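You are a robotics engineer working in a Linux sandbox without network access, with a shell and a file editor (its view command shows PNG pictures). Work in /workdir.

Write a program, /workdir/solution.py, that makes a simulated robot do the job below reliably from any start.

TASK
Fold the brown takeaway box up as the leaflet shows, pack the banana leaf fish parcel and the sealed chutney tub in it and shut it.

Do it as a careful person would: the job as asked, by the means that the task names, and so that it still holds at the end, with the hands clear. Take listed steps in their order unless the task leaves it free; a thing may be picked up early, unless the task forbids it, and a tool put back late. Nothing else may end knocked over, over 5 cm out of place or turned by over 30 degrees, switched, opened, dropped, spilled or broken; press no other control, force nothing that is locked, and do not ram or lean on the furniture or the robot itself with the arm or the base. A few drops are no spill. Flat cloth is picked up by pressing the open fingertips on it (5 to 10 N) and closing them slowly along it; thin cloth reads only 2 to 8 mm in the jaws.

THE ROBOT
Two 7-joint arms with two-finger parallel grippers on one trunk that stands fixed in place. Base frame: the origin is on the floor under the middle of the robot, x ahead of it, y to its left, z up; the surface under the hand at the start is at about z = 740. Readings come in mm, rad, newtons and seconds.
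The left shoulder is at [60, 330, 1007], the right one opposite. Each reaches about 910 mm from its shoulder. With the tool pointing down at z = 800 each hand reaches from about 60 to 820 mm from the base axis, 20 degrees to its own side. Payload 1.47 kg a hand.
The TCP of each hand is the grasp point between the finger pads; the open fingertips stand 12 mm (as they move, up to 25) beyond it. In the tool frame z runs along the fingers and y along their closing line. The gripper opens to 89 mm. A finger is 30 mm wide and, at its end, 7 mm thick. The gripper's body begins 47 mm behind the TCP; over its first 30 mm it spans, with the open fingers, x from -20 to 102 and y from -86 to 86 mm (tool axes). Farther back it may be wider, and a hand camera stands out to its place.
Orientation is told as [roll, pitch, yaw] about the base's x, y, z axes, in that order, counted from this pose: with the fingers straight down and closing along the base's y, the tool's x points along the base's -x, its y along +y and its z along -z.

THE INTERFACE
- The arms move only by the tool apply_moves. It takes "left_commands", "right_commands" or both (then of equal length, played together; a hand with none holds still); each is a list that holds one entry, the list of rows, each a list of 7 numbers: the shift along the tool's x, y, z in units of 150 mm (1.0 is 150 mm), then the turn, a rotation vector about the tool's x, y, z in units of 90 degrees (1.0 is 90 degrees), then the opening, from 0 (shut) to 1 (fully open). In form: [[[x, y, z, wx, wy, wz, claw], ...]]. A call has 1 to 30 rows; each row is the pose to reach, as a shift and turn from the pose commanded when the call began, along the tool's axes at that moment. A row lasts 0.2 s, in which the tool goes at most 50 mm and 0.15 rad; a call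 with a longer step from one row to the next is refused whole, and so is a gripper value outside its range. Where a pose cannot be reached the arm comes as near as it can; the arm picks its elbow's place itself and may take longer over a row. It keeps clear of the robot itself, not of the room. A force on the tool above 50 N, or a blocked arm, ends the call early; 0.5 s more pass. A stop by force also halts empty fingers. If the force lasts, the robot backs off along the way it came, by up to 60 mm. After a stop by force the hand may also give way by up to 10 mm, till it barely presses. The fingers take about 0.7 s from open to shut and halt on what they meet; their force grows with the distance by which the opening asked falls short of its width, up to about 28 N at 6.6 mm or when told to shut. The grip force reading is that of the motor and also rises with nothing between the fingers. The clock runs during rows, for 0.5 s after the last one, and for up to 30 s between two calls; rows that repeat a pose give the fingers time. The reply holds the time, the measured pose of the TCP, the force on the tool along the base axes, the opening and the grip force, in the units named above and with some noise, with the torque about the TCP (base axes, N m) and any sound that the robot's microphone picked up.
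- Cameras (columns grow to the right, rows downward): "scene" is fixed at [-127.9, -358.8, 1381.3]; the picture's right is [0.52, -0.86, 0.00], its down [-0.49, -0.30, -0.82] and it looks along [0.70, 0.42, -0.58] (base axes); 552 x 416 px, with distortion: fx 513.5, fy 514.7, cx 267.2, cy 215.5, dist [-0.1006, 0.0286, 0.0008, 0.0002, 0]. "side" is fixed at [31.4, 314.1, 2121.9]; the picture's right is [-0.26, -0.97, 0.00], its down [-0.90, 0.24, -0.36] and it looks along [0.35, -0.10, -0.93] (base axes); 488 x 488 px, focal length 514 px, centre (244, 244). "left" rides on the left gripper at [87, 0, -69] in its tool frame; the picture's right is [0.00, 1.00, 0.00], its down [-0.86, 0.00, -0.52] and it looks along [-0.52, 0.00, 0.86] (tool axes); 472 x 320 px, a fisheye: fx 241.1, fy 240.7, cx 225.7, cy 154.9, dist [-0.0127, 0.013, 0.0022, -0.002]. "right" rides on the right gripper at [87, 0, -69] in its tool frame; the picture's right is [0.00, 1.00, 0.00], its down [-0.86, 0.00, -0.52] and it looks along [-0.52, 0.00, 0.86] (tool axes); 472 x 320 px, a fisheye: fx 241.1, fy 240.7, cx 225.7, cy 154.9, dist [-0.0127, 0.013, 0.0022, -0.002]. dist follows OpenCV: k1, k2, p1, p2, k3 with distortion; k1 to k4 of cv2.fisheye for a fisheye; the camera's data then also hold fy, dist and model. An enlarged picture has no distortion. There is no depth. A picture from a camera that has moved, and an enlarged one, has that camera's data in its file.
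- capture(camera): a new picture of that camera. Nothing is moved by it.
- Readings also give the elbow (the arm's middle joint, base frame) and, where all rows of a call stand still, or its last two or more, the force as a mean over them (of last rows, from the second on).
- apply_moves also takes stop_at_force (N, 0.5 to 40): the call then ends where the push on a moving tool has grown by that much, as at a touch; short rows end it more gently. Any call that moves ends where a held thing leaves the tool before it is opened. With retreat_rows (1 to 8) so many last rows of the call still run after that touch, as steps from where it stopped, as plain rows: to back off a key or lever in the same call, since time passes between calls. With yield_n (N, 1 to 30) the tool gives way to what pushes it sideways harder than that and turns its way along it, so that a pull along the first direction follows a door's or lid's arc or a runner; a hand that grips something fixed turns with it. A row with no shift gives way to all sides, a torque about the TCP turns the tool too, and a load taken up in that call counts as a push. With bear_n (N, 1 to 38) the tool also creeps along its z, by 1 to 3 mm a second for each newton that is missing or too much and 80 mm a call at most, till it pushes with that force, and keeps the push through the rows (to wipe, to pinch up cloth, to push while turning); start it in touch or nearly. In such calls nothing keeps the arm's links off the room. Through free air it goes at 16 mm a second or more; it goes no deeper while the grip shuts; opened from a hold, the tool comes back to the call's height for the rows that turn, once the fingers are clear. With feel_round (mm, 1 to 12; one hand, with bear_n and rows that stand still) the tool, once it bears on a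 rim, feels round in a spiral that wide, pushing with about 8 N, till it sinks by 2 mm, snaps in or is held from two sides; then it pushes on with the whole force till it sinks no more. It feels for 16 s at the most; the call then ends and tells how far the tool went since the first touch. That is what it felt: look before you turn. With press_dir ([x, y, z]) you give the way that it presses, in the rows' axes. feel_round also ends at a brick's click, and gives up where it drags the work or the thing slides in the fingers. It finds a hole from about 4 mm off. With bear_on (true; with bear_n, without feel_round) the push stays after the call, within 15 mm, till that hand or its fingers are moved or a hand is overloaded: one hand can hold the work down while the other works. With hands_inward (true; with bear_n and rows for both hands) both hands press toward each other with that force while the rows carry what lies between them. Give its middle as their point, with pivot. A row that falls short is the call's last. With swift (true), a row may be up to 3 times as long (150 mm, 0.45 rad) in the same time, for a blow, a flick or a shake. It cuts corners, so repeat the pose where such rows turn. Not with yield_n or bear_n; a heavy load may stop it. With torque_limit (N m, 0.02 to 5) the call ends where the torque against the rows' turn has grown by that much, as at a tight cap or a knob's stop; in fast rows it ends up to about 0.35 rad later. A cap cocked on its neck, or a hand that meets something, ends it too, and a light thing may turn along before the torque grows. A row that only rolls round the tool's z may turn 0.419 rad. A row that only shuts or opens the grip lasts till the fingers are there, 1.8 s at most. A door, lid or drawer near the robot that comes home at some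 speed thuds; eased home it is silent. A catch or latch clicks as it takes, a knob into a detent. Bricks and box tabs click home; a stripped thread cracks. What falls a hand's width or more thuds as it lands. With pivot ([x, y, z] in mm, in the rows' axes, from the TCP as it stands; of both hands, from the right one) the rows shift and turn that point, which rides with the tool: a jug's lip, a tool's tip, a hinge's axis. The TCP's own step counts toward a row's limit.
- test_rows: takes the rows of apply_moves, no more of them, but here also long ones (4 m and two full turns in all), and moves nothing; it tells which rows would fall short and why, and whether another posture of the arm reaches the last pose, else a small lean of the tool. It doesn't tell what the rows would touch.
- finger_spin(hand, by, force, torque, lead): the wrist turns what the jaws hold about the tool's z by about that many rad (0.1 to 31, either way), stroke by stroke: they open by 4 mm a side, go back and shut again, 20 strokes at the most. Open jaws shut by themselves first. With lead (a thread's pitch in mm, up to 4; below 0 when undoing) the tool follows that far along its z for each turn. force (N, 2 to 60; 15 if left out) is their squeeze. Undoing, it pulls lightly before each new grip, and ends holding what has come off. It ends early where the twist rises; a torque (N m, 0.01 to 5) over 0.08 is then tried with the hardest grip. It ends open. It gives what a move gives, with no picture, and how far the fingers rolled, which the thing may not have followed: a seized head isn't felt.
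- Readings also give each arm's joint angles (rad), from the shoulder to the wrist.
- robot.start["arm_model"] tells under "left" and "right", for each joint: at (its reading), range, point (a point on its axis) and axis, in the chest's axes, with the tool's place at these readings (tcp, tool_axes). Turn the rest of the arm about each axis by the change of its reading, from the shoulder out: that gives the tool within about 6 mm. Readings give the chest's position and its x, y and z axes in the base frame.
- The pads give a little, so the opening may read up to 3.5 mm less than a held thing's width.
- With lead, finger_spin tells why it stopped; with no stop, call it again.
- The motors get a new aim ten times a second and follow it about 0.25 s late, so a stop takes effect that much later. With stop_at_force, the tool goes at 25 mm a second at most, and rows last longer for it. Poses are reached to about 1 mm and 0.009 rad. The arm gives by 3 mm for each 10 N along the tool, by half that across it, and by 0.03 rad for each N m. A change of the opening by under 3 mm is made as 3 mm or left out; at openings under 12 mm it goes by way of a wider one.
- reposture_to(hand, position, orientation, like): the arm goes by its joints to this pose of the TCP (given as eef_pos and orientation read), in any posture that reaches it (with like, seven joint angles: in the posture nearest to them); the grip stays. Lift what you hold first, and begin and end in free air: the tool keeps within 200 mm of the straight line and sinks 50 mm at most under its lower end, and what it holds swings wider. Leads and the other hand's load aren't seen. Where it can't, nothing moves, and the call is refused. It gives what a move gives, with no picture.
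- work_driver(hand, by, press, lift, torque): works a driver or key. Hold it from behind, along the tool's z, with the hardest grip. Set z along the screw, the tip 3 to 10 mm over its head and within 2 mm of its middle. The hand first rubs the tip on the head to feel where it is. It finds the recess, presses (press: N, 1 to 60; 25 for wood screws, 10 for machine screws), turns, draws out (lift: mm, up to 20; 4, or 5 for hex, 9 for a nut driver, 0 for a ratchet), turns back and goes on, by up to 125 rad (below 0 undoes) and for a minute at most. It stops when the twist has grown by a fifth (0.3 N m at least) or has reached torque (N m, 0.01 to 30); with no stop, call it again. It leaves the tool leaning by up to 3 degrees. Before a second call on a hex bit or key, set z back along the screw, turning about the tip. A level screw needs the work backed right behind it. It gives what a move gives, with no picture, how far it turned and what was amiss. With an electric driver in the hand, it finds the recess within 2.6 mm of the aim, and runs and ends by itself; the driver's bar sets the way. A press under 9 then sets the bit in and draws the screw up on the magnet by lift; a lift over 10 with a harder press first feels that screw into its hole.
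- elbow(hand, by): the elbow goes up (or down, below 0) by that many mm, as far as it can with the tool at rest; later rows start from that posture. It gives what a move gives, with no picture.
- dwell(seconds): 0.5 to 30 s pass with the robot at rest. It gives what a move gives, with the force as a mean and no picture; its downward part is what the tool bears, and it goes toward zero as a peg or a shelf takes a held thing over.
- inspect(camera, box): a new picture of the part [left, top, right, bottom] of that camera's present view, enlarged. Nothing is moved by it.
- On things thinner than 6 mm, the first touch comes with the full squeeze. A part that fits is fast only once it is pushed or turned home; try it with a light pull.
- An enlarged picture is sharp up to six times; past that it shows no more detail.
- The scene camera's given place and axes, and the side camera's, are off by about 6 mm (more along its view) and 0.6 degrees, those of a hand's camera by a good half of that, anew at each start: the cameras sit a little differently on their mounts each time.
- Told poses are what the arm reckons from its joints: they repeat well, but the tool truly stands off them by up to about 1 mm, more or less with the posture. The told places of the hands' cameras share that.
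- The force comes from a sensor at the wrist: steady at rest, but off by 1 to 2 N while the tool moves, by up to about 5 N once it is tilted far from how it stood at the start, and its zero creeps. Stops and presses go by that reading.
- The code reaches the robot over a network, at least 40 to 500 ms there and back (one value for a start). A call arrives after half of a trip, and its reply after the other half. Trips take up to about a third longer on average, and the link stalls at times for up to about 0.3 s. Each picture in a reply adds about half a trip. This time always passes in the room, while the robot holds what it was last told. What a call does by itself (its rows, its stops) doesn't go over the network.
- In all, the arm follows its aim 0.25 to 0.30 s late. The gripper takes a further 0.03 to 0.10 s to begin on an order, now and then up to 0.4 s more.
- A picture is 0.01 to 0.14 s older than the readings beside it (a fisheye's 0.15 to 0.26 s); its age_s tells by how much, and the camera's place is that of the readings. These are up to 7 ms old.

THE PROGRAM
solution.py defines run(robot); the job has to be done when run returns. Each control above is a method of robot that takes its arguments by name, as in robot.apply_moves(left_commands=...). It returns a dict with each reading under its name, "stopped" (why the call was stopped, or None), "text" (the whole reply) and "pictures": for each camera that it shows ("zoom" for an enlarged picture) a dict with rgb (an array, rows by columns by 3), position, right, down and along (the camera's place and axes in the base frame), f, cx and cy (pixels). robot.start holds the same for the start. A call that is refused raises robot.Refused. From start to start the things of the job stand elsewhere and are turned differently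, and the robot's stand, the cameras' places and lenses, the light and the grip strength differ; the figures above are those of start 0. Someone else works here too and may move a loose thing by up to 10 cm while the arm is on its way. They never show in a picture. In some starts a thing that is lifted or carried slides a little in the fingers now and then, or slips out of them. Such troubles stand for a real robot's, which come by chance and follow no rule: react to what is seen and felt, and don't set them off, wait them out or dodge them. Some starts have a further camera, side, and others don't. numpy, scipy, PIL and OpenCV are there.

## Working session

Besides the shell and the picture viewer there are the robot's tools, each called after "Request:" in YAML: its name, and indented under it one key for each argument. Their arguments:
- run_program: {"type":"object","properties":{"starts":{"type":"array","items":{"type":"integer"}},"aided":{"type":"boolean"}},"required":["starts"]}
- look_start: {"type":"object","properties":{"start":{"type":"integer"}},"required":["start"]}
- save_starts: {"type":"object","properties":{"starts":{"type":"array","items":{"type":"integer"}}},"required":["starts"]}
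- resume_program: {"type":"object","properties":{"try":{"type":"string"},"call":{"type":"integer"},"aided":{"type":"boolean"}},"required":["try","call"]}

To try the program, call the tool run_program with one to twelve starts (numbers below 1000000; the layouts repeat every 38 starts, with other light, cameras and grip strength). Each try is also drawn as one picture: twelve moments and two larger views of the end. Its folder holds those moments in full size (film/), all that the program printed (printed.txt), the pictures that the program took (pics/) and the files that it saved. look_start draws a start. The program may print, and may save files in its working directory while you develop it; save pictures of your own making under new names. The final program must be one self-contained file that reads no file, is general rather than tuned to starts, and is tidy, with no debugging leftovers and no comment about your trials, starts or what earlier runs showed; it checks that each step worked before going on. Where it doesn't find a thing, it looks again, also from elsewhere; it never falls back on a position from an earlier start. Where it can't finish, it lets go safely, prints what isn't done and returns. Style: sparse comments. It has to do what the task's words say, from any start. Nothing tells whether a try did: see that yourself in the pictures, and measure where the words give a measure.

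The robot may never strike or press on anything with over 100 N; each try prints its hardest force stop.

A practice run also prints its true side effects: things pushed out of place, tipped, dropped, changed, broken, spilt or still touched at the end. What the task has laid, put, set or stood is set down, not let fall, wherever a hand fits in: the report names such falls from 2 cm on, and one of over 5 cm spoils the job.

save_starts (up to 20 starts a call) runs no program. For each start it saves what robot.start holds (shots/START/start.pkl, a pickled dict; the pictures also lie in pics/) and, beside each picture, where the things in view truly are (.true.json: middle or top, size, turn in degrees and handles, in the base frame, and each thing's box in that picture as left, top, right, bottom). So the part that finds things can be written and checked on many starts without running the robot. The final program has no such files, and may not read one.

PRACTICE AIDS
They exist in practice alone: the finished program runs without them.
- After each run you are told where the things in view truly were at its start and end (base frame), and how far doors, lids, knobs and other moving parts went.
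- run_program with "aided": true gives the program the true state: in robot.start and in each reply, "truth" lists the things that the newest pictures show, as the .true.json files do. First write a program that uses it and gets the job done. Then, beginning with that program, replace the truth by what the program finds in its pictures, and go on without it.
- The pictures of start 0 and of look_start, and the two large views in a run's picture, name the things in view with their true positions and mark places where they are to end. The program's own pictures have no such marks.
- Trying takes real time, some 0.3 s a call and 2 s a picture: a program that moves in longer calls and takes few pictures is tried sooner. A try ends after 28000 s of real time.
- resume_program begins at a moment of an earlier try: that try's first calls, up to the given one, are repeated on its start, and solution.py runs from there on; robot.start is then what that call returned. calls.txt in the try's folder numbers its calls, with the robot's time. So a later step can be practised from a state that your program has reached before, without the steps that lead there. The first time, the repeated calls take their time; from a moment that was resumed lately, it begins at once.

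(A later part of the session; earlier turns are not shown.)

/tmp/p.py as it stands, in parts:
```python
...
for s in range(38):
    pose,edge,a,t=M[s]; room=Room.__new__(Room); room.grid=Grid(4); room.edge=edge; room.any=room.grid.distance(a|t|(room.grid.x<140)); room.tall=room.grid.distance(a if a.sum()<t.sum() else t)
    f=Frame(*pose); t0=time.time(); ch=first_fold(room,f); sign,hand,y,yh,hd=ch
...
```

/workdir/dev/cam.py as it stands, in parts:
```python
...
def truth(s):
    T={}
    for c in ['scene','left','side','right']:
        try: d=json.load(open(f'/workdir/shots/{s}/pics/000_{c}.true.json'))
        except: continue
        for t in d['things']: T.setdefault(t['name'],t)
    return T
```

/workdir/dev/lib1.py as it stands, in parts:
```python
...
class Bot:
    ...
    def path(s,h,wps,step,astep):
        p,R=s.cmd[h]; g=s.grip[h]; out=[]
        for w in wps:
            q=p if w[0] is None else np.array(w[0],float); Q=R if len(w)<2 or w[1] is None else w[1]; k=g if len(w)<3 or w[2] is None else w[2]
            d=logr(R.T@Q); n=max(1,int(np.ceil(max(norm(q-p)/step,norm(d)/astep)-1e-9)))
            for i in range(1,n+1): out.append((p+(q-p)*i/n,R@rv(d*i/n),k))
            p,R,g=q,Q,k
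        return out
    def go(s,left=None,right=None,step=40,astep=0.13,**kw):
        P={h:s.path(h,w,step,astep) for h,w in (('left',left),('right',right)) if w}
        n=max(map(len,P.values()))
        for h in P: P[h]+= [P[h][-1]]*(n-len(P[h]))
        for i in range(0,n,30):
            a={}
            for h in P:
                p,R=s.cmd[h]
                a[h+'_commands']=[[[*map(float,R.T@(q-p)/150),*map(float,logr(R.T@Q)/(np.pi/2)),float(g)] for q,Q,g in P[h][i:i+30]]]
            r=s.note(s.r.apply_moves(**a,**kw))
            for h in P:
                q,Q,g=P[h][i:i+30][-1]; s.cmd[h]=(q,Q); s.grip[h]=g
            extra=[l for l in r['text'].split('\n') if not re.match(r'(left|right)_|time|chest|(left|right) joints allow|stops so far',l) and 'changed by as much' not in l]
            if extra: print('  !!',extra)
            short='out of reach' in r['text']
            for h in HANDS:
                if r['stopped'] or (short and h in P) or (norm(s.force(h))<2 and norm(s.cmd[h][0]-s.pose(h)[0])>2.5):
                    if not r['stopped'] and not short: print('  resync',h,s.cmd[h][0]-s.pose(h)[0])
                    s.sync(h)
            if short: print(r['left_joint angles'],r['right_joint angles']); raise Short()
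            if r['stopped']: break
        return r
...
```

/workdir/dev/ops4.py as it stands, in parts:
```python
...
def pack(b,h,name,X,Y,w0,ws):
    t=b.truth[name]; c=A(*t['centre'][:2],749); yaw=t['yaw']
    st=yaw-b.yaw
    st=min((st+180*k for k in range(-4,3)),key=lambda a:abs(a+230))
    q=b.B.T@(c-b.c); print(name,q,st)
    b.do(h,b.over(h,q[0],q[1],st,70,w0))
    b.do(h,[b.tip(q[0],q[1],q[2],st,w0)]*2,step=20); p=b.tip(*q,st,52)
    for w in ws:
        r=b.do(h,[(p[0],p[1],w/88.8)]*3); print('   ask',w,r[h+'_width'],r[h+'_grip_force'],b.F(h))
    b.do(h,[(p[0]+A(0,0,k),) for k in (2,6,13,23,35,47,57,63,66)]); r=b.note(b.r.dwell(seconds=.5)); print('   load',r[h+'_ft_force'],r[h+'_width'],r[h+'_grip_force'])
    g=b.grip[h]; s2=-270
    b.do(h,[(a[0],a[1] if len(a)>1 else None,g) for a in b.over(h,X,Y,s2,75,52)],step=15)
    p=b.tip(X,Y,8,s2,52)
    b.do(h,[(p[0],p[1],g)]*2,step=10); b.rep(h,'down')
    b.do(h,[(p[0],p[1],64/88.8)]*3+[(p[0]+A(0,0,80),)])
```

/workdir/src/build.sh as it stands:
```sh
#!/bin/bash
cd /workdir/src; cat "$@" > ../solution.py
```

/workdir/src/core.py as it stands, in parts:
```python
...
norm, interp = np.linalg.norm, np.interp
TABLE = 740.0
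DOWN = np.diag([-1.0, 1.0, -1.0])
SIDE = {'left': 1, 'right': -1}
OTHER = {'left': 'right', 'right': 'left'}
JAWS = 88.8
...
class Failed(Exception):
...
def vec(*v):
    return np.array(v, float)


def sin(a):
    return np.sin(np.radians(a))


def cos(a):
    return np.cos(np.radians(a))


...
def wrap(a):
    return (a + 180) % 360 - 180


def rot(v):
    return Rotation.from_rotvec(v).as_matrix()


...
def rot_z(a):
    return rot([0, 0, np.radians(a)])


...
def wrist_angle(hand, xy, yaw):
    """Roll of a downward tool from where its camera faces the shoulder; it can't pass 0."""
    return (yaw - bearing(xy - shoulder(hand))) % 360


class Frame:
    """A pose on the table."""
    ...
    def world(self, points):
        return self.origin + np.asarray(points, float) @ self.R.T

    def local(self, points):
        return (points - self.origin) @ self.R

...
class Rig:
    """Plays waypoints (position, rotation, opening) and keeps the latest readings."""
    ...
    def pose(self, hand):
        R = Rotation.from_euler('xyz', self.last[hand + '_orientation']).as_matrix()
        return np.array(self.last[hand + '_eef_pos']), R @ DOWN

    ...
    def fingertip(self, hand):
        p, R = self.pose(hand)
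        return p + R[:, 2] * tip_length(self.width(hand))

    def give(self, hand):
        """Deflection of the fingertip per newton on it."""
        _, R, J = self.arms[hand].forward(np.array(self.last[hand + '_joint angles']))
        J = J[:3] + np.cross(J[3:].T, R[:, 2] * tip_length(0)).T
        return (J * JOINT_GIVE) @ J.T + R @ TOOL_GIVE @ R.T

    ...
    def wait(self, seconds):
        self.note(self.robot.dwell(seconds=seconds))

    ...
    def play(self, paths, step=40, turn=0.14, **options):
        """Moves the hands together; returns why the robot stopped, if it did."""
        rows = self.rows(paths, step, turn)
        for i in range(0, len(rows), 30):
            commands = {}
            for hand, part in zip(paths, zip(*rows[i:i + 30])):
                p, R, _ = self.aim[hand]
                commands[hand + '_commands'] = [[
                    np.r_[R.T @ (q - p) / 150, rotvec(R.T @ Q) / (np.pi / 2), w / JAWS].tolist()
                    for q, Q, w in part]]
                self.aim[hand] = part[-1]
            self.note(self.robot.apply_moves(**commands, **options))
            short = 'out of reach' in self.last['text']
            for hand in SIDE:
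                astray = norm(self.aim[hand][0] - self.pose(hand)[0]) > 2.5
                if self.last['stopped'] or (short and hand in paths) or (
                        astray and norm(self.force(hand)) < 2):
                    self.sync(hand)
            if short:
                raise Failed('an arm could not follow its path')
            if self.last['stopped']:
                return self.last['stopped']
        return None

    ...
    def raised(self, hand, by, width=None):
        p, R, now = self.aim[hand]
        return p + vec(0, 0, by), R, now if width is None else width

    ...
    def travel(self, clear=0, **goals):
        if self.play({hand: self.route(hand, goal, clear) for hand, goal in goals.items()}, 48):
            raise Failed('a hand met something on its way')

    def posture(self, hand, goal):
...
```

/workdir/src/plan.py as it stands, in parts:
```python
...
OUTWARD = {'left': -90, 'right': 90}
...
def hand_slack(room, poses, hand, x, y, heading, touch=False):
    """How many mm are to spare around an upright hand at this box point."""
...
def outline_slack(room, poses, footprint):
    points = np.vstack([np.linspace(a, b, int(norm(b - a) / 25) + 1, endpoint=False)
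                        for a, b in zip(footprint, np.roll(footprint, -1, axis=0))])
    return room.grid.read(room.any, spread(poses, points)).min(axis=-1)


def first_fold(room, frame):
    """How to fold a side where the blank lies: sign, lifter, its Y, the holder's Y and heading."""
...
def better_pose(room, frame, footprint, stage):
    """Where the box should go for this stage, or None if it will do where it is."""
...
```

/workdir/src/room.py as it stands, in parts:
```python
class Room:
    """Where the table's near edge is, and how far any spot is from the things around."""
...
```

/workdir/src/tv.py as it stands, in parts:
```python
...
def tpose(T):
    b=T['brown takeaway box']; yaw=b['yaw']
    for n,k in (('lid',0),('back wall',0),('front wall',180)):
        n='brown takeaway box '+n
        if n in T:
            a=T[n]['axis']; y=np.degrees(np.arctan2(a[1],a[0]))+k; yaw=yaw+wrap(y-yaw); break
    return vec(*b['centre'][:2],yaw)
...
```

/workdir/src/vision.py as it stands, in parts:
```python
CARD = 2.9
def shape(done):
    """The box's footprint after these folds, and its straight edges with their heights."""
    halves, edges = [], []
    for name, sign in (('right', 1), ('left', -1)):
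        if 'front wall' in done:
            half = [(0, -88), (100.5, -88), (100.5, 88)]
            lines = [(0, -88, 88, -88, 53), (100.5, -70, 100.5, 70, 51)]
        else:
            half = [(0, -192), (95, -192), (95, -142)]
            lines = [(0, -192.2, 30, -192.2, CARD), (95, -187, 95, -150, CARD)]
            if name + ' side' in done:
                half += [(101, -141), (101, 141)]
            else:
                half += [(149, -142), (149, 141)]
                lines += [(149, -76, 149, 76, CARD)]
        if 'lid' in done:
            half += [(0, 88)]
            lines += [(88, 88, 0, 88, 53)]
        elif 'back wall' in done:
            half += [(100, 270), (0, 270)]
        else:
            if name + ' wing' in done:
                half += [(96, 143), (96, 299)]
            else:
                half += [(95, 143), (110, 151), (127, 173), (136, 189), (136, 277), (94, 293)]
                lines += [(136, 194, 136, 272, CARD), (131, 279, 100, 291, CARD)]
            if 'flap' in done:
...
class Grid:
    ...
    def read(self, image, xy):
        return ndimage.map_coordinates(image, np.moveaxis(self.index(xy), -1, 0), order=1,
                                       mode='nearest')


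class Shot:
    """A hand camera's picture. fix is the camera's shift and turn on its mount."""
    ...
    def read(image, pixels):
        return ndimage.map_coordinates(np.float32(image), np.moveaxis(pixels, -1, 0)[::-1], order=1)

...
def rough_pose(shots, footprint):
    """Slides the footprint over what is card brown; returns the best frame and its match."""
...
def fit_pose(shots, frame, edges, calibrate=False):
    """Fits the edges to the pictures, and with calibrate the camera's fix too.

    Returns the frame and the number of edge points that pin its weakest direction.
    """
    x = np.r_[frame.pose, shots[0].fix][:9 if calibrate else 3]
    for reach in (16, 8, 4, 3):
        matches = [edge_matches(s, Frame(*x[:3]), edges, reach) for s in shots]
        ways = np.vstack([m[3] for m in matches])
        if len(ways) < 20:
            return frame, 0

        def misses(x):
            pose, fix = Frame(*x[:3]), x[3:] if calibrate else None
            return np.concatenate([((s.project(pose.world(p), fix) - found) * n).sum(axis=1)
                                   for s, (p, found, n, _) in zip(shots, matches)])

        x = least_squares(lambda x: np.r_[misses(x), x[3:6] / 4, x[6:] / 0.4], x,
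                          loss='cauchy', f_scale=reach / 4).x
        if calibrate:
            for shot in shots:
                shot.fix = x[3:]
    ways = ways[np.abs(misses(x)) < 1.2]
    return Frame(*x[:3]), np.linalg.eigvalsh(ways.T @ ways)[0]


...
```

View /tmp/m.png

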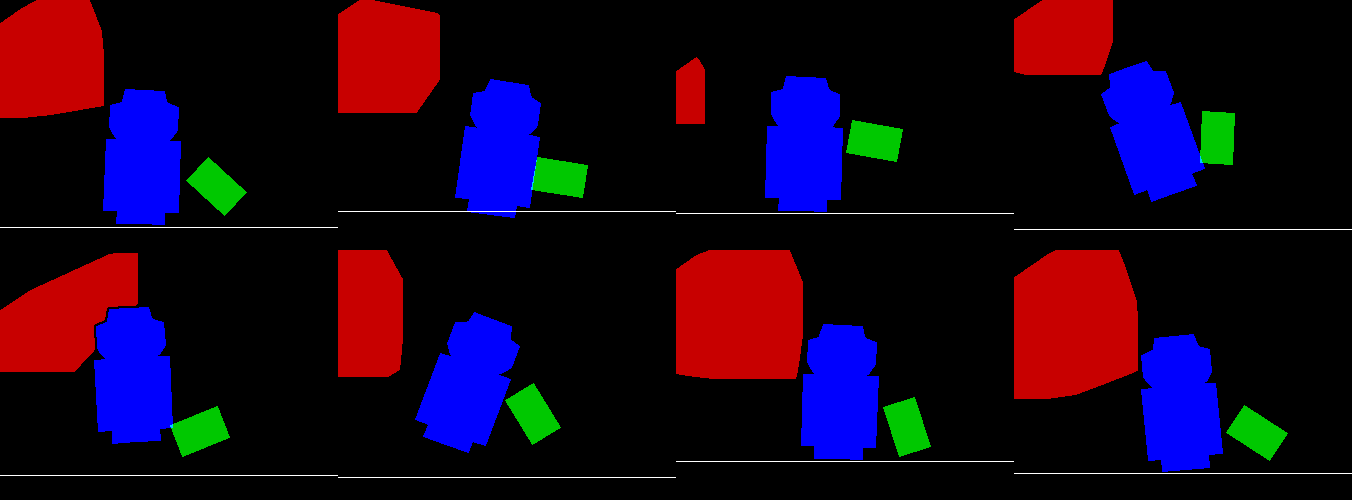

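```bash
cd /workdir/src; sed -i 's/room.grid.distance(a if a.sum()<t.sum() else t)/room.grid.distance(a)/' /tmp/p.py; python3 /tmp/p.py | sed 's/ [01].s$//; s/right/R/; s/left/L/' | awk 'NR%2==1 || /o[0-9-]*\/-|h-|sl-/'
```

```text
0 [445  87 -76] e300 (1, R, 0, 0, -90) sl34 gap140 | e[430  80 -90]r99,0 o11/11 h43 | f[550  80 -90]r99,0 o38/38 h67 | l[340  80 -82]r0,90 o62/47 h63 | p[400  60 -82]r0,90 o88/60 h63 1.1s
2 [ 463    3 -123] e300 (1, R, 0, 0, -90) sl32 gap140 | e[460  80 -90]r99,0 o20/20 h84 | f[550  30 -90]r99,0 o31/16 h54 | l[350  80 -86]r0,90 o20/16 h63 | p[400  60 -82]r0,90 o119/119 h63 1.0s
4 [430  61 -98] e252 (-1, L, 0, 0, 90) sl67 gap140 | e[510  90 -90]l-99,180 o-5/-5 h155 | l[330  70 -90]r0,90 o68/44 h45 | p[350  60 -86]r0,90 o44/33 h45 0.9s
6 [490  29  14] e260 (1, L, 0, -40, -90) sl43 gap126 | e[380   0 -90]r99,180 o15/15 h54 | f[510  80 -90]r99,0 o52/34 h74 | l[330  70 -90]r0,90 o34/34 h45 | p[360  20 -90]r0,90 o93/93 h45 1.1s
8 [470 100 -83] e204 (-1, L, 0, 0, 90) sl104 gap140 | e[420 140 -90]l-99,180 o10/10 h124 | f[450  80 -90]r99,0 o54/45 h86 | l[330  70 -90]r0,90 o46/36 h45 | p[350  60 -86]r0,90 o36/29 h45 1.2s
10 [454  45 -92] e252 (-1, L, 0, 0, 90) sl65 gap140 | e[370  50 -90]l-99,0 o24/21 h40 | f[500  30 -90]r99,0 o22/21 h62 | l[300   0 -86]r0,90 o28/20 h22 | p[350  20 -90]r0,90 o41/41 h22 1.1s
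12 [ 499  127 -100] e308 (1, R, 0, 0, -90) sl58 gap140 | f[560  70 -90]r99,0 o43/42 h63 | l[350  90 -86]r0,90 o52/31 h62 | p[410  80 -78]r0,90 o92/92 h62 1.0s
13 [505 126 -70] e180 (-1, L, 0, 0, 90) sl92 gap140 | e[500 170 -90]l-99,180 o-4/-4 h182 | f[500  80 -90]r99,0 o52/19 h76 | l[370 110 -82]r0,90 o19/15 h78 1.0s
14 [547 146 -82] e300 (1, R, 0, 0, -90) sl37 gap140 | e[510 150 -90]r99,0 o11/11 h58 | f[550  80 -90]r99,0 o46/41 h67 | l[350  90 -86]r0,90 o42/41 h62 | p[400  60 -82]r0,90 o63/35 h62 1.1s
16 [ 446  277 -103] e256 (1, R, 0, 0, -90) sl34 gap136 | e[450 210 -90]r99,0 o67/67 h78 | f[510 130 -86]r99,0 o71/26 h73 | l[370 110 -82]r0,90 o25/19 h78 1.0s
18 [405 171 -61] e260 (-1, L, 0, 0, 90) sl52 gap140 | e[410 150 -90]l-99,180 o18/17 h107 | f[510 100 -90]r99,0 o52/18 h79 | l[360 120 -82]r0,90 o18/18 h73 1.0s
20 [478 181 -11] e248 (-1, L, -30, -30, 90) sl16 gap116 | e[490 150 -90]l-99,180 o16/13 h66 | f[500 100 -90]r99,0 o75/26 h81 | l[350  90 -86]r0,90 o27/21 h62 1.0s
22 [522 165 -87] e196 (1, R, 0, 0, -90) sl79 gap140 | e[450 140 -86]r99,0 o9/9 h81 | l[290 130 -82]r0,90 o17/17 h13 | p[350 130 -78]r0,90 o25/18 h13 1.0s
24 [460 185 -97] e248 (-1, L, 0, 0, 90) sl73 gap140 | e[420 210 -90]l-99,180 o24/24 h161 | f[500 140 -86]r99,0 o92/23 h77 | l[330 120 -82]r0,90 o24/19 h53 | p[350 120 -78]r0,90 o22/22 h53 1.1s
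26 [358 113 -91] e212 (1, R, 0, 0, -90) sl74 gap140 | e[380  80 -90]r99,0 o28/28 h103 | f[460  80 -90]r99,0 o52/52 h84 | l[310  80 -90]r0,90 o82/58 h32 | p[350  30 -90]r0,90 o82/32 h32 1.1s
28 [394 131 -92] e188 (-1, L, 0, 0, 90) sl84 gap140 | e[430 130 -90]l-99,180 o28/20 h131 | l[310  80 -90]r0,90 o20/20 h32 | p[350  70 -86]r0,90 o26/18 h32 1.0s
30 [ 500  200 -111] e188 (1, R, -30, -30, -90) sl26 gap137 | e[420 200 -90]r99,0 o61/60 h109 | f[440 150 -86]r99,0 o69/23 h92 | l[380 130 -78]r0,90 o23/21 h78 1.0s
32 [ 486  147 -124] e312 (-1, L, 0, 0, 45) sl80 gap131 | e[490 110 -90]l-99,180 o46/23 h213 | f[560  70 -90]r99,0 o70/31 h63 | l[350  80 -86]r0,90 o40/32 h63 | p[410  80 -78]r0,90 o48/40 h63 1.1s
34 [ 491  210 -104] e292 (1, R, 0, 0, -90) sl51 gap139 | f[540  90 -90]r99,0 o17/16 h71 | l[350  90 -86]r0,90 o20/19 h62 | p[390  80 -82]r0,90 o30/23 h62 1.0s
36 [366  66 -89] e204 (-1, L, 0, 0, 90) sl100 gap140 | f[450  70 -90]r99,0 o37/32 h83 | l[290   0 -82]r0,90 o32/32 h13 | p[350  20 -90]r0,90 o50/49 h13 1.0s
```

```bash
cd /workdir/src; cat > steps.py <<'E'
PARKS = {'left': (280, 400, -90), 'right': (280, -420, 90)}
SURVEY = [(306, 200, 480, 0, 10), (540, 200, 480, 0, 10), (330, -60, 480, 0, 10),
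          (600, 80, 430, 180, 5), (480, 250, 430, 270, 10)]
HIGH = 300


def view(x, y, z, yaw, back):
    """The waypoint that puts a hand's camera here, leaning back toward the vertical."""
    R = rot_z(yaw) @ rot([0, np.radians(back), 0]) @ DOWN
    return vec(x, y, TABLE + z) - R @ (87, 0, -69), R, JAWS


def park(hand):
    x, y, yaw = PARKS[hand]
    return vec(x, y, TABLE + HIGH + 24), rot_z(yaw) @ DOWN, 0


def expect(condition, trouble):
    if not condition:
        raise Failed(trouble)


class Bench:
    """Knows the box and the room, and holds, carries and looks at the box."""

    def __init__(self, robot):
        self.robot, self.rig = robot, Rig(robot)
        self.fix = {hand: np.zeros(6) for hand in SIDE}
        self.box = self.room = self.holder = None
        self.done = set()

    def tip(self, *spot, **how):
        return self.box.tip(*spot, **how)

    def at(self, hand):
        return self.box.local(self.rig.fingertip(hand))

    def force(self, hand):
        return self.rig.force(hand) @ self.box.R

    def pushing(self, waypoint, force, give):
        """Aims past the waypoint by what the arm yields under this force on the finger."""
        return waypoint[0] - give @ self.box.R @ force, *waypoint[1:]

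    def shot(self, hand):
        picture = self.robot.capture(camera=hand)['pictures'][hand]
        return Shot(picture, self.rig.pose(hand), self.rig.width(hand), self.fix[hand])

    def go(self, **goals):
        """Takes the hands over everything to their goals; a hand without one is parked."""
        self.rig.travel(HIGH - 10, **{hand: goals.get(hand, park(hand)) for hand in SIDE})

    def straighten(self):
        for hand in SIDE:
            if self.box is None or abs(self.rig.last[hand + '_joint angles'][2]) > 0.25:
                self.rig.move(hand, [self.rig.raised(hand, max(0, TABLE + HIGH + 24
                                                               - self.rig.aim[hand][0][2]))])
                self.rig.posture(hand, park(hand))

    def match(self, shots, calibrate=False):
        footprint, edges = shape(self.done)
        for fresh in (False, True)[self.box is None:]:
            start = rough_pose(shots, footprint)[0] if fresh else self.box
            frame, support = fit_pose(shots, start, edges, calibrate)
            if support >= 12:
                self.box = frame
                return True
        return False

    def survey(self):
        shots = []
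        for spot in SURVEY:
            self.go(left=view(*spot))
            shots.append(self.shot('left'))
        expect(self.match(shots, calibrate=self.room is None), 'the box is not to be found')
        self.fix['left'] = shots[0].fix
        self.room = Room(shots, self.box, shape(self.done)[0])

    def look(self):
        self.straighten()
        if self.box is None:
            return self.survey()
        for sign in (-1, 1):
            x, y, _ = self.box.world((25 * sign, 75, 0))
            yaw = self.box.yaw + 90 + 90 * sign
            if abs(wrist_angle('left', vec(x, y), yaw) - 180) < 150:
                self.go(left=view(x, y, 310, yaw, 15))
                if self.match([self.shot('left')]):
                    return None
        return self.survey()

    def touch_down(self, hand, x, y, heading):
        """Feels for the bare table and returns its height."""
        self.rig.move(hand, [self.tip(x, y, z, heading) for z in (6, 3, 1.5, 0, -1, -2, -2)])
        z = self.at(hand)[2]
        expect(z < 1.7 and self.force(hand)[2] > 0.8, 'no bare table beside the card')
        return z

    def hold(self, hand, x, y, heading, brace=(0, 0), force=34, tilt=0):
        """Pins the card to the table, already leaning against the push that is to come."""
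        top = CARD + 6 * abs(sin(tilt))
        self.rig.move(hand, [self.tip(x, y, top + z, heading, tilt=tilt)
                             for z in (6, 3, 1, 0, -1, -1.5, -1.5)])
        give, (p, R, _) = self.rig.give(hand), self.rig.aim[hand]
        expect(self.force(hand)[2] < 15, 'the card is not flat under the finger')
        rest, self.holder = (p + give @ self.rig.force(hand), R, 0), hand
        self.rig.move(hand, [self.pushing(rest, f, give) for f in (
            (0, 0, 0.6 * force), (*brace, force), (*brace, force))], step=4)
        expect(self.force(hand)[2] > 0.6 * force, 'the card is not pinned')

    def unhold(self):
        hand, self.holder = self.holder, None
        (aim, R, _), p = self.rig.aim[hand], self.rig.pose(hand)[0]
        self.rig.move(hand, [(q, R, 0) for q in ((aim + p) / 2, p + (0, 0, 1), p + (0, 0, 8))])

    def pinch(self, hand, x, y, heading):
        self.rig.move(hand, [self.tip(x, y, 20, heading, 40)], step=25)
        self.rig.move(hand, [self.tip(x, y, 20, heading)] * 4)
        expect(1 < self.rig.width(hand) < 12, 'the wall is not in the jaws')

    def unpinch(self, hand):
        self.rig.move(hand, [self.rig.raised(hand, z, 34) for z in (0, 0, 0, 60)], step=25)

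    def arrange(self, stage):
        """Slides the box, by a wall that stands, to where there is room for the stage."""
        for _ in range(3):
            footprint = shape(self.done)[0]
            goal = better_pose(self.room, self.box, footprint, stage)
            if goal is None:
                return
            if 'front wall' in self.done:
                grips = [(hand, 0, -83, OUTWARD[hand]) for hand in SIDE]
            else:
                grips = [(hand, 99 * sign, 0, heading) for hand in SIDE for heading in (0, 180)
                         for name, sign in (('right', 1), ('left', -1))
                         if name + ' side' in self.done]
            (hand, x, y, heading), path = best_path(self.room, self.box, footprint, goal, grips)
            self.go(**{hand: self.tip(x, y, 75, heading, 40)})
            self.pinch(hand, x, y, heading)
            if not self.rig.play({hand: [Frame(*pose).tip(x, y, 20, heading) for pose in path]},
                                 step=20, turn=0.07):
                self.box = Frame(*goal)
            self.unpinch(hand)
            self.look()


class Folder(Bench):
    """The folds. Card springs back, so each crease is bent well over and held for a while."""

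    def bend(self, hand, hinge, heading, length, end, seconds):
        """Cranks a flat panel up by its edge, with the narrow side of the shut fingers."""
        hinge, out = vec(*hinge), vec(sin(heading), -cos(heading))
        z0 = self.touch_down(hand, *(hinge + out * (length + 22)), heading)
        give, offset = self.rig.give(hand), 0

        def edge(angle, radius):
            reach = radius * cos(angle) + CARD / 2 * sin(angle) + 16 + offset
            return self.tip(*(hinge + out * reach),
                            z0 + radius * sin(angle) + CARD / 2 * (1 - cos(angle)), heading)

        def crank(angle, bear=0):
            inward = interp(angle, [42, 65, 85], [18, 8, 0])
            lift = interp(angle, [0, 12, 90], [0, 5.5, 4.5])
            force = (*(out * (inward * cos(angle) + lift * sin(angle))),
                     inward * sin(angle) - lift * cos(angle) + bear)
            return self.pushing(edge(angle, length - interp(angle, [0, 45, 70], [0, 1, 6])),
                                force, give)

        self.rig.move(hand, [self.pushing(edge(0, length), (0, 0, 3), give),
                             crank(0, 3), crank(0, 3)], step=3)
        offset = (self.at(hand)[:2] - hinge) @ out - length - 16
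        expect(self.force(hand)[:2] @ out > 8, 'the edge is not where it should be')
        angles = [0, 3, 6, 10, 14, 18, 22, 26, 30, 34, 38, 42, 46, 50, 55, 60, 65, 70, 78, 86]
        self.rig.move(hand, [crank(a) for a in [*angles, *np.arange(end, 86, -7)[::-1], end]])
        self.rig.wait(seconds)
        bent = self.force(hand)
        self.rig.move(hand, [edge(end - back, length - 6) for back in (20, 40, 65, 75)])
        self.rig.move(hand, [self.rig.raised(hand, 60)])
        expect(norm(bent - self.force(hand)) > 1.5, 'the panel slipped off the finger')

    def fold_panel(self, hand, hinge, heading, length, pin, end, seconds=8):
        out = vec(sin(heading), -cos(heading))
        self.go(**{hand: self.tip(*(hinge + out * (length + 22)), 70, heading),
                   OTHER[hand]: self.tip(*pin[:2], 70, pin[2])})
        self.hold(OTHER[hand], *pin, brace=-5 * out)
        self.bend(hand, hinge, heading, length, end, seconds)
        self.unhold()

    def first_side(self):
        sign, hand, y, pin_y, heading = first_fold(self.room, self.box)
        self.fold_panel(hand, (99 * sign, y), 90 * sign, 50, (-62 * sign, pin_y, heading), 148.5)
        self.done.add('right side' if sign > 0 else 'left side')

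    def second_side(self):
        hand = 'left' if 'right side' in self.done else 'right'
        sign = -SIDE[hand]
        self.fold_panel(hand, (99 * sign, 0), 90 * sign, 50, (-62 * sign, 0, -90 * sign), 148.5)
        self.done.add(hand + ' side')

    def ears(self, hand):
        sign, heading = -SIDE[hand], OUTWARD[hand]

        def face(end, angle, depth=1.5, z=14, radius=44):
            normal = vec(cos(angle), sin(angle))
            x, y = (radius * vec(-sin(angle), cos(angle)) + normal * (CARD / 2 - depth)
                    + (16, 9) * np.clip(4 * normal, -1, 1))
            return self.tip(sign * (99 + x), end * (83.2 + y), z, heading)

        self.go(**{hand: face(-1, -25, -14, 80, 30),
                   OTHER[hand]: self.tip(-62 * sign, 0, 70, -heading)})
        self.hold(OTHER[hand], -62 * sign, 0, -heading, force=28)
        for end in (-1, 1):
            self.rig.move(hand, [face(end, -25, -14, z, 30) for z in (80, 14)]
                          + [face(end, a) for a in (*range(-20, 148, 10), 148, 148)], step=25)
            expect(norm(self.force(hand)) < 8, 'an ear is caught')
            self.rig.wait(8)
            bent = self.force(hand)
            self.rig.move(hand, [face(end, a) for a in (133, 118, 100, 90, 80)]
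                          + [face(end, 80, -4), face(end, 80, -6, 80)])
            expect(norm(bent - self.force(hand)) > 0.5, 'an ear slipped off the finger')
        # The ears have pulled the side outward a little.
        self.rig.move(hand, [self.tip(sign * x, 0, z, heading) for x, z in (
            (135, 80), (135, 30), (120, 30), *[(112, 30)] * 8, (130, 30))], step=25)
        self.unhold()

    def roll_front(self, hand, x):
        """Raises the front wall by the blank's end and rolls that end over into the box."""
        z0 = self.touch_down(hand, x, -216, 0)
        self.rig.move(hand, [self.tip(x, -198.5, z0 - 0.6, 0)] * 2, step=4)
        expect(self.force(hand)[1] < -4, 'the edge is not where it should be')
        offset = self.at(hand)[1] + 191

        def end(angle, short, drop=0):
            r = 104.4 - short
            return self.tip(x, -86.6 - r * cos(angle) - CARD / 2 * sin(angle) + offset,
                            z0 + max(0.3 * drop, r * sin(angle) - drop), 0)

        def over(wall, top):
            a = wall + top
            y = -86.6 - 50 * cos(wall) - 46 * cos(a) - CARD / 2 * sin(a)
            return self.tip(x, y + offset + interp(a, [175, 205], [0, 24]),
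                            z0 + 50 * sin(wall) + 46 * sin(a) + CARD / 2 * (1 - cos(a)), 0)

        # A light first lift sets the crease, so that the finger can get under the edge.
        self.rig.move(hand, [end(a, interp(a, [0, 15, 30], [8, 5.5, 4.5]))
                             for a in (1, 2.5, 4, *range(6, 31, 3))])
        self.rig.wait(4)
        self.rig.move(hand, [end(a, 3) for a in (24, 18, 12)]
                      + [self.tip(x, -216, z, 0) for z in (16, z0 + 3)])
        self.rig.move(hand, [end(a, interp(a, [8, 20, 33, 48, 70], [3, 6, 11, 14, 15]), 10)
                             for a in (7, 7, 10, 13, 16, 20, 24, 28, 33, 38, 43, 48, 55, 62, 70)],
                      step=8)
        for part in ([(58, 50), (72, 48), (88, 46)], [(90, 60), (90, 75)], [(90, 90), (90, 102)],
                     [(90, 114), (90, 126)], [(90, 136), (90, 145)]):
            self.rig.move(hand, [over(*angles) for angles in part], step=7)
            expect(norm(self.force(hand)) < 22, 'the inner wall is caught')
        self.rig.wait(6)
        bent = self.force(hand)
        self.rig.move(hand, [over(86, 116), over(80, 90), over(65, 70), self.tip(x, -95, 125, 0)])
        expect(norm(bent - self.force(hand)) > 1, 'the front wall slipped off the finger')

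    def clamp_front(self, hand, x):
        """Squeezes the inner wall against the outer one, till its tabs are over their slots."""
        def jaws(y, z, width, tilt, order=None):
            p, R, _ = self.tip(x, y + width / 2 * cos(tilt), z + width / 2 * sin(tilt),
                               OUTWARD[hand], width, tilt)
            return p, R, width if order is None else order

        def squeeze(waypoints, turn):
            # The wall may seem to leave the jaws as it folds.
            if self.rig.play({hand: waypoints}, 4, turn):
                self.rig.play({hand: waypoints[-1:]}, 4, turn)
            expect(norm(self.force(hand)) < 30, 'the inner wall is caught')

        self.rig.move(hand, [self.tip(40, -200, 130, 0)])
        self.rig.travel(**{hand: jaws(-132, 96, 86, 26)})
        self.rig.move(hand, [jaws(-132, 26, 86, 26)])
        self.rig.move(hand, [jaws(-112, 32, 86, 27)] + [jaws(-89, 40, 86, 28)] * 2
                      + [jaws(-89, 40, 48, 28)] * 3, step=10)
        for part in ([(-89, 34, 48, 20), (-89, 26, 47, 14)], [(-88.5, 20, 43, 9), (-88, 14, 35, 2)],
                     [(-88, 9, 27, -2)] * 2):
            squeeze([jaws(*spot) for spot in part], 0.05)
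        for tilt in (-2, 2, 6, 10, 10, 5, 0, 0):
            squeeze([jaws(-88, 9, self.rig.width(hand), tilt, 0)] * 5, 0.03)
        width = self.rig.width(hand)
        self.rig.move(hand, [self.tip(x, -83, z, OUTWARD[hand], 88) for z in (12,) * 5 + (90,)])
        expect(width < 11, 'the inner wall is not down')

    def seat_front(self, hand, x):
        def top(z):
            return self.tip(x, -80, z, OUTWARD[hand])

        self.rig.move(hand, [top(70), top(70), top(58)])
        self.rig.move(hand, [top(z) for z in (53, 50, 50, 46, 46, 42, 42, 42)], step=2)
        self.rig.move(hand, [top(70)])
        expect(self.rig.clicks >= 2, 'the tabs have not clicked home')

    def front_wall(self):
        self.go(left=self.tip(-35, 50, 80, -90, tilt=-15), right=self.tip(15, -216, 80, 0))
        self.hold('left', -35, 50, -90, force=26, tilt=-15)
        self.roll_front('right', 15)
        self.clamp_front('right', 20)
        self.seat_front('right', 20)
        self.unhold()

    def flap(self):
        # Left half bent, the flap later presses on the front wall and keeps the lid shut.
        self.fold_panel('left', (-15, 299.3), 180, 41.2, (25, 175, 90), 100, 4)

    def wing(self, hand):
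        sign = -SIDE[hand]
        self.fold_panel(hand, (94.4 * sign, 232), 90 * sign, 41.8, (-55 * sign, 232, -90 * sign),
                        155)

    def back_wall(self):
        """Swings back wall and lid up together, by the left wing."""
        def wing(angle, width=3, back=0):
            p, R, _ = self.tip(-94.4, 86.6 + 108.4 * cos(angle) - 15 * sin(angle),
                               CARD / 2 + 108.4 * sin(angle) + 15 * cos(angle), 0, width,
                               interp(angle, [0, 88], [-35, 45]))
            return p - R[:, 2] * back, R, width if width > 3 else 0

        self.go(left=wing(0, 36, 70), right=self.tip(55, -83, 75, 90, 40))
        self.pinch('right', 55, -83, 90)
        self.rig.move('left', [wing(0, 36)], step=20)
        self.rig.move('left', [wing(0)] * 4)
        expect(1 < self.rig.width('left') < 6, 'the wing is not in the jaws')
        self.rig.move('left', [wing(a) for a in (*range(10, 81, 10), 88)], step=10, turn=0.08)
        self.rig.wait(8)
        expect(self.rig.width('left') > 1, 'the wing slipped out')
        self.rig.move('left', [wing(a) for a in (80, 70, 60, 50, 42)], step=10, turn=0.08)
        self.rig.move('left', [wing(42, 36)] * 3 + [wing(42, 36, 60), self.tip(-94, 120, 220, 0, 36)])
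        self.unpinch('right')

    def lid(self):
        """The left hand swings the lid over while the right keeps the box and tucks the flap."""
        def stop(y, z):
            return self.tip(0, y, z, 90, tilt=15)

        def rim(angle):
            return self.tip(0, 102.6 + 212 * cos(angle) + CARD / 2 * sin(angle),
                            212 * sin(angle) - 18, 180)

        def top(angle, radius=140):
            return self.tip(0, 102.6 - radius * sin(angle) + CARD / 2 * cos(angle),
                            50 + radius * cos(angle) + CARD / 2 * (1 + sin(angle)), 180)

        move = self.rig.move
        self.go(left=self.tip(0, 305, 200, 180), right=stop(-110, 90))
        move('right', [stop(-100, 30), stop(-95.5, 30)], step=25)
        move('left', [self.tip(0, 305, 110, 180)] + [rim(a) for a in (36, 42, 46, *range(50, 91, 5))]
             + [top(a) for a in range(4, 41, 4)], step=25)
        move('right', [stop(-135, 58)], step=20)
        move('left', [top(*spot) for spot in ((44,), (48,), (52,), (56,), (60, 120), (62, 100),
                                              (64, 75), (66, 50), (70, 50))], step=12)
        move('right', [stop(y, 58) for y in (-100, -100, -90, -90, -81, -81)], step=5)
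        for angle in (75, 80, 84):
            move('left', [top(angle, 50)] * 2, step=2)
            expect(norm(self.force('left')) < 20, 'the lid is caught')
        move('right', [stop(-110, 58), self.tip(100, -140, 100, 90)], step=20)
        move('left', [top(84, 50), top(82, 90), top(82, 135)], step=10)
        for angle in (86, 88, 90):
            move('left', [top(angle, 135)] * 3, step=3)
            expect(norm(self.force('left')) < 15, 'the lid is caught')
        self.rig.wait(8)
        move('left', [self.tip(0, -32, 70, 180)], step=3)


E
cat > main.py <<'E'
class Job(Folder):
    def back_off(self):
        """Lets go of whatever is held and lifts both hands, the pinning one last."""
        for hand in sorted(SIDE, key=lambda hand: hand == self.holder):
            if hand == self.holder:
                self.unhold()
            width = self.rig.width(hand)
            width = 0 if width < 1 else min(width + 20, JAWS)
            self.rig.play({hand: [self.rig.raised(hand, z, width) for z in (0, 0, 0, 70)]}, 15)

    def attempt(self, name, stage, work):
        for _ in range(3):
            try:
                self.look()
                if stage:
                    self.arrange(stage)
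                work()
                self.done.add(name)
                return
            except (Failed, self.robot.Refused) as trouble:
                print(f'{name}: {trouble}')
                self.back_off()
        raise Failed(name)

    def steps(self):
        return [('first side', None, self.first_side),
                ('second side', 'ears', self.second_side),
                ('left ears', 'ears', lambda: self.ears('left')),
                ('right ears', 'ears', lambda: self.ears('right')),
                ('front wall', 'front', self.front_wall),
                ('flap', 'lid', self.flap),
                ('left wing', 'lid', lambda: self.wing('left')),
                ('right wing', 'lid', lambda: self.wing('right')),
                ('back wall', 'lid', self.back_wall),
                ('lid', 'pack', self.lid)]


def run(robot):
    job = Job(robot)
    try:
        for step in job.steps():
            job.attempt(*step)
        job.look()
        job.go()
    except (Failed, robot.Refused):
        print('Not done:', ', '.join(name for name, *_ in job.steps() if name not in job.done))
E
cat > x_log.py <<'E'


import pickle as _pk, sys as _sys, os as _os, re as _re
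np.set_printoptions(precision=1,suppress=True,linewidth=200)
_LOG=open('log.txt','w'); _SHOTS=[]; _J={}; _T={}
def L(*a): print(*a,file=_LOG,flush=True)
def _angles(T):
    return ' '.join(sorted('%s=%d'%(''.join(w[0] for w in n.replace('brown takeaway box ','').split()).upper(),t['now']) for n,t in T.items() if abs(t.get('now',0))>=1))
def _tpose(T):
    b=T.get('brown takeaway box')
    if not b: return None
    yaw=b['yaw']
    for n,k in (('lid',0),('back wall',0),('front wall',180)):
        n='brown takeaway box '+n
        if n in T:
            a=T[n]['axis']; y=np.degrees(np.arctan2(a[1],a[0]))+k; yaw=yaw+wrap(y-yaw); break
    return vec(*b['centre'][:2],yaw)
def _where():
    f=_sys._getframe(2); out=[]
    while f and len(out)<2:
        n=f.f_code.co_name
        if n not in ('move','play','travel','go','wait','_play','_wait','<lambda>','_shot','_match'): out.append('%s:%d'%(n,f.f_lineno))
        f=f.f_back
    return '<'.join(out)
def _state(hands):
    j=_J['job']; r=j.rig
    if j.box is None: return ''
    return ' '.join('%s%s F%s w%.1f g%.0f'%(h[0].upper(),j.at(h),j.force(h),r.width(h),r.last[h+'_grip_force']) for h in SIDE if h in hands or h==j.holder)
def _extra(r):
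    return [l for l in r['text'].split('\n') if l and not _re.match(r'(left|right)_|time|chest|(left|right) joints allow|stops so far',l) and 'changed by as much' not in l]
_note0=Rig.note
def _note(self,r):
    _note0(self,r); _J['n']=_J.get('n',0)+1; e=_extra(r)
    if e: L('    !!',e,*([r['left_joint angles'],r['right_joint angles']] if 'out of reach' in r['text'] else []))
Rig.note=_note
_play0=Rig.play
def _play(self,paths,*a,**k):
    try: return _play0(self,paths,*a,**k)
    finally:
        w=_where()
        if not w.startswith(('look','survey')): L('  %.0f'%self.last['time'],w,_state(paths))
Rig.play=_play
_wait0=Rig.wait
def _wait(self,s): _wait0(self,s); L('  %.0f'%self.last['time'],'wait',_state(SIDE))
Rig.wait=_wait
def _shot(self,hand):
    c=self.robot.capture(camera=hand); T={t['name']:t for t in c.get('truth') or []}; _T.clear(); _T.update(T); p=c['pictures'][hand]
    _SHOTS.append(dict(hand=hand,pic=p,tool=self.rig.pose(hand),width=self.rig.width(hand),fix=self.fix[hand].copy(),T=T,done=set(self.done),box=self.box and self.box.pose,where=_where(),t=self.rig.last['time']))
    _pk.dump(_SHOTS[-1],open('shots.pkl','ab'))
    return Shot(p,self.rig.pose(hand),self.rig.width(hand),self.fix[hand])
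Bench.shot=_shot
_fit0=fit_pose
def fit_pose(shots,frame,edges,calibrate=False):
    f,s=_fit0(shots,frame,edges,calibrate); t=_tpose(_T)
    L('  fit #%d'%(len(_SHOTS)-1),f.pose,'sup %.0f'%s,'moved',f.pose-frame.pose,'err',None if t is None else f.pose-t,_angles(_T),shots[0].fix if calibrate else '')
    return f,s
_init0=Bench.__init__
def _init(self,robot): _init0(self,robot); _J['job']=self
Bench.__init__=_init
_att0=Job.attempt
def _att(self,name,*a): L('==',name,'t=%.0f'%self.rig.last['time']); return _att0(self,name,*a)
Job.attempt=_att
_back0=Job.back_off
def _back(self):
    L('  FAILED',_sys.exc_info()[1]); _J['fails']=_J.get('fails',0)+1
    if _J['fails']>MAXFAIL: raise SystemError('dev stop')
    _back0(self)
Job.back_off=_back
_bp0=best_path
def best_path(room,frame,fp,goal,grips):
    g,p=_bp0(room,frame,fp,goal,grips); L('  carry',goal,g,'edge',room.edge,'outline %.0f hand %.0f'%(outline_slack(room,p,fp).min(),hand_slack(room,p,*g).min())); return g,p
_room0=Room.__init__
def _room(self,*a): _room0(self,*a); _pk.dump((self.edge,np.float16(self.any),np.float16(self.tall)),open('room.pkl','wb'))
Room.__init__=_room
MAXFAIL=1
E
./build.sh core.py vision.py room.py plan.py steps.py main.py x_log.py; python3 -c "exec(open('../solution.py').read().replace(\"open('log.txt','w')\",'None'))"; python3 - <<'E'
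import sys; sys.path.insert(0,'/workdir/dev')
from cam import *
print(sorted({truth(s)['brown takeaway box']['centre'][2] for s in range(38)}))
E
```

```text
[741.0]
```

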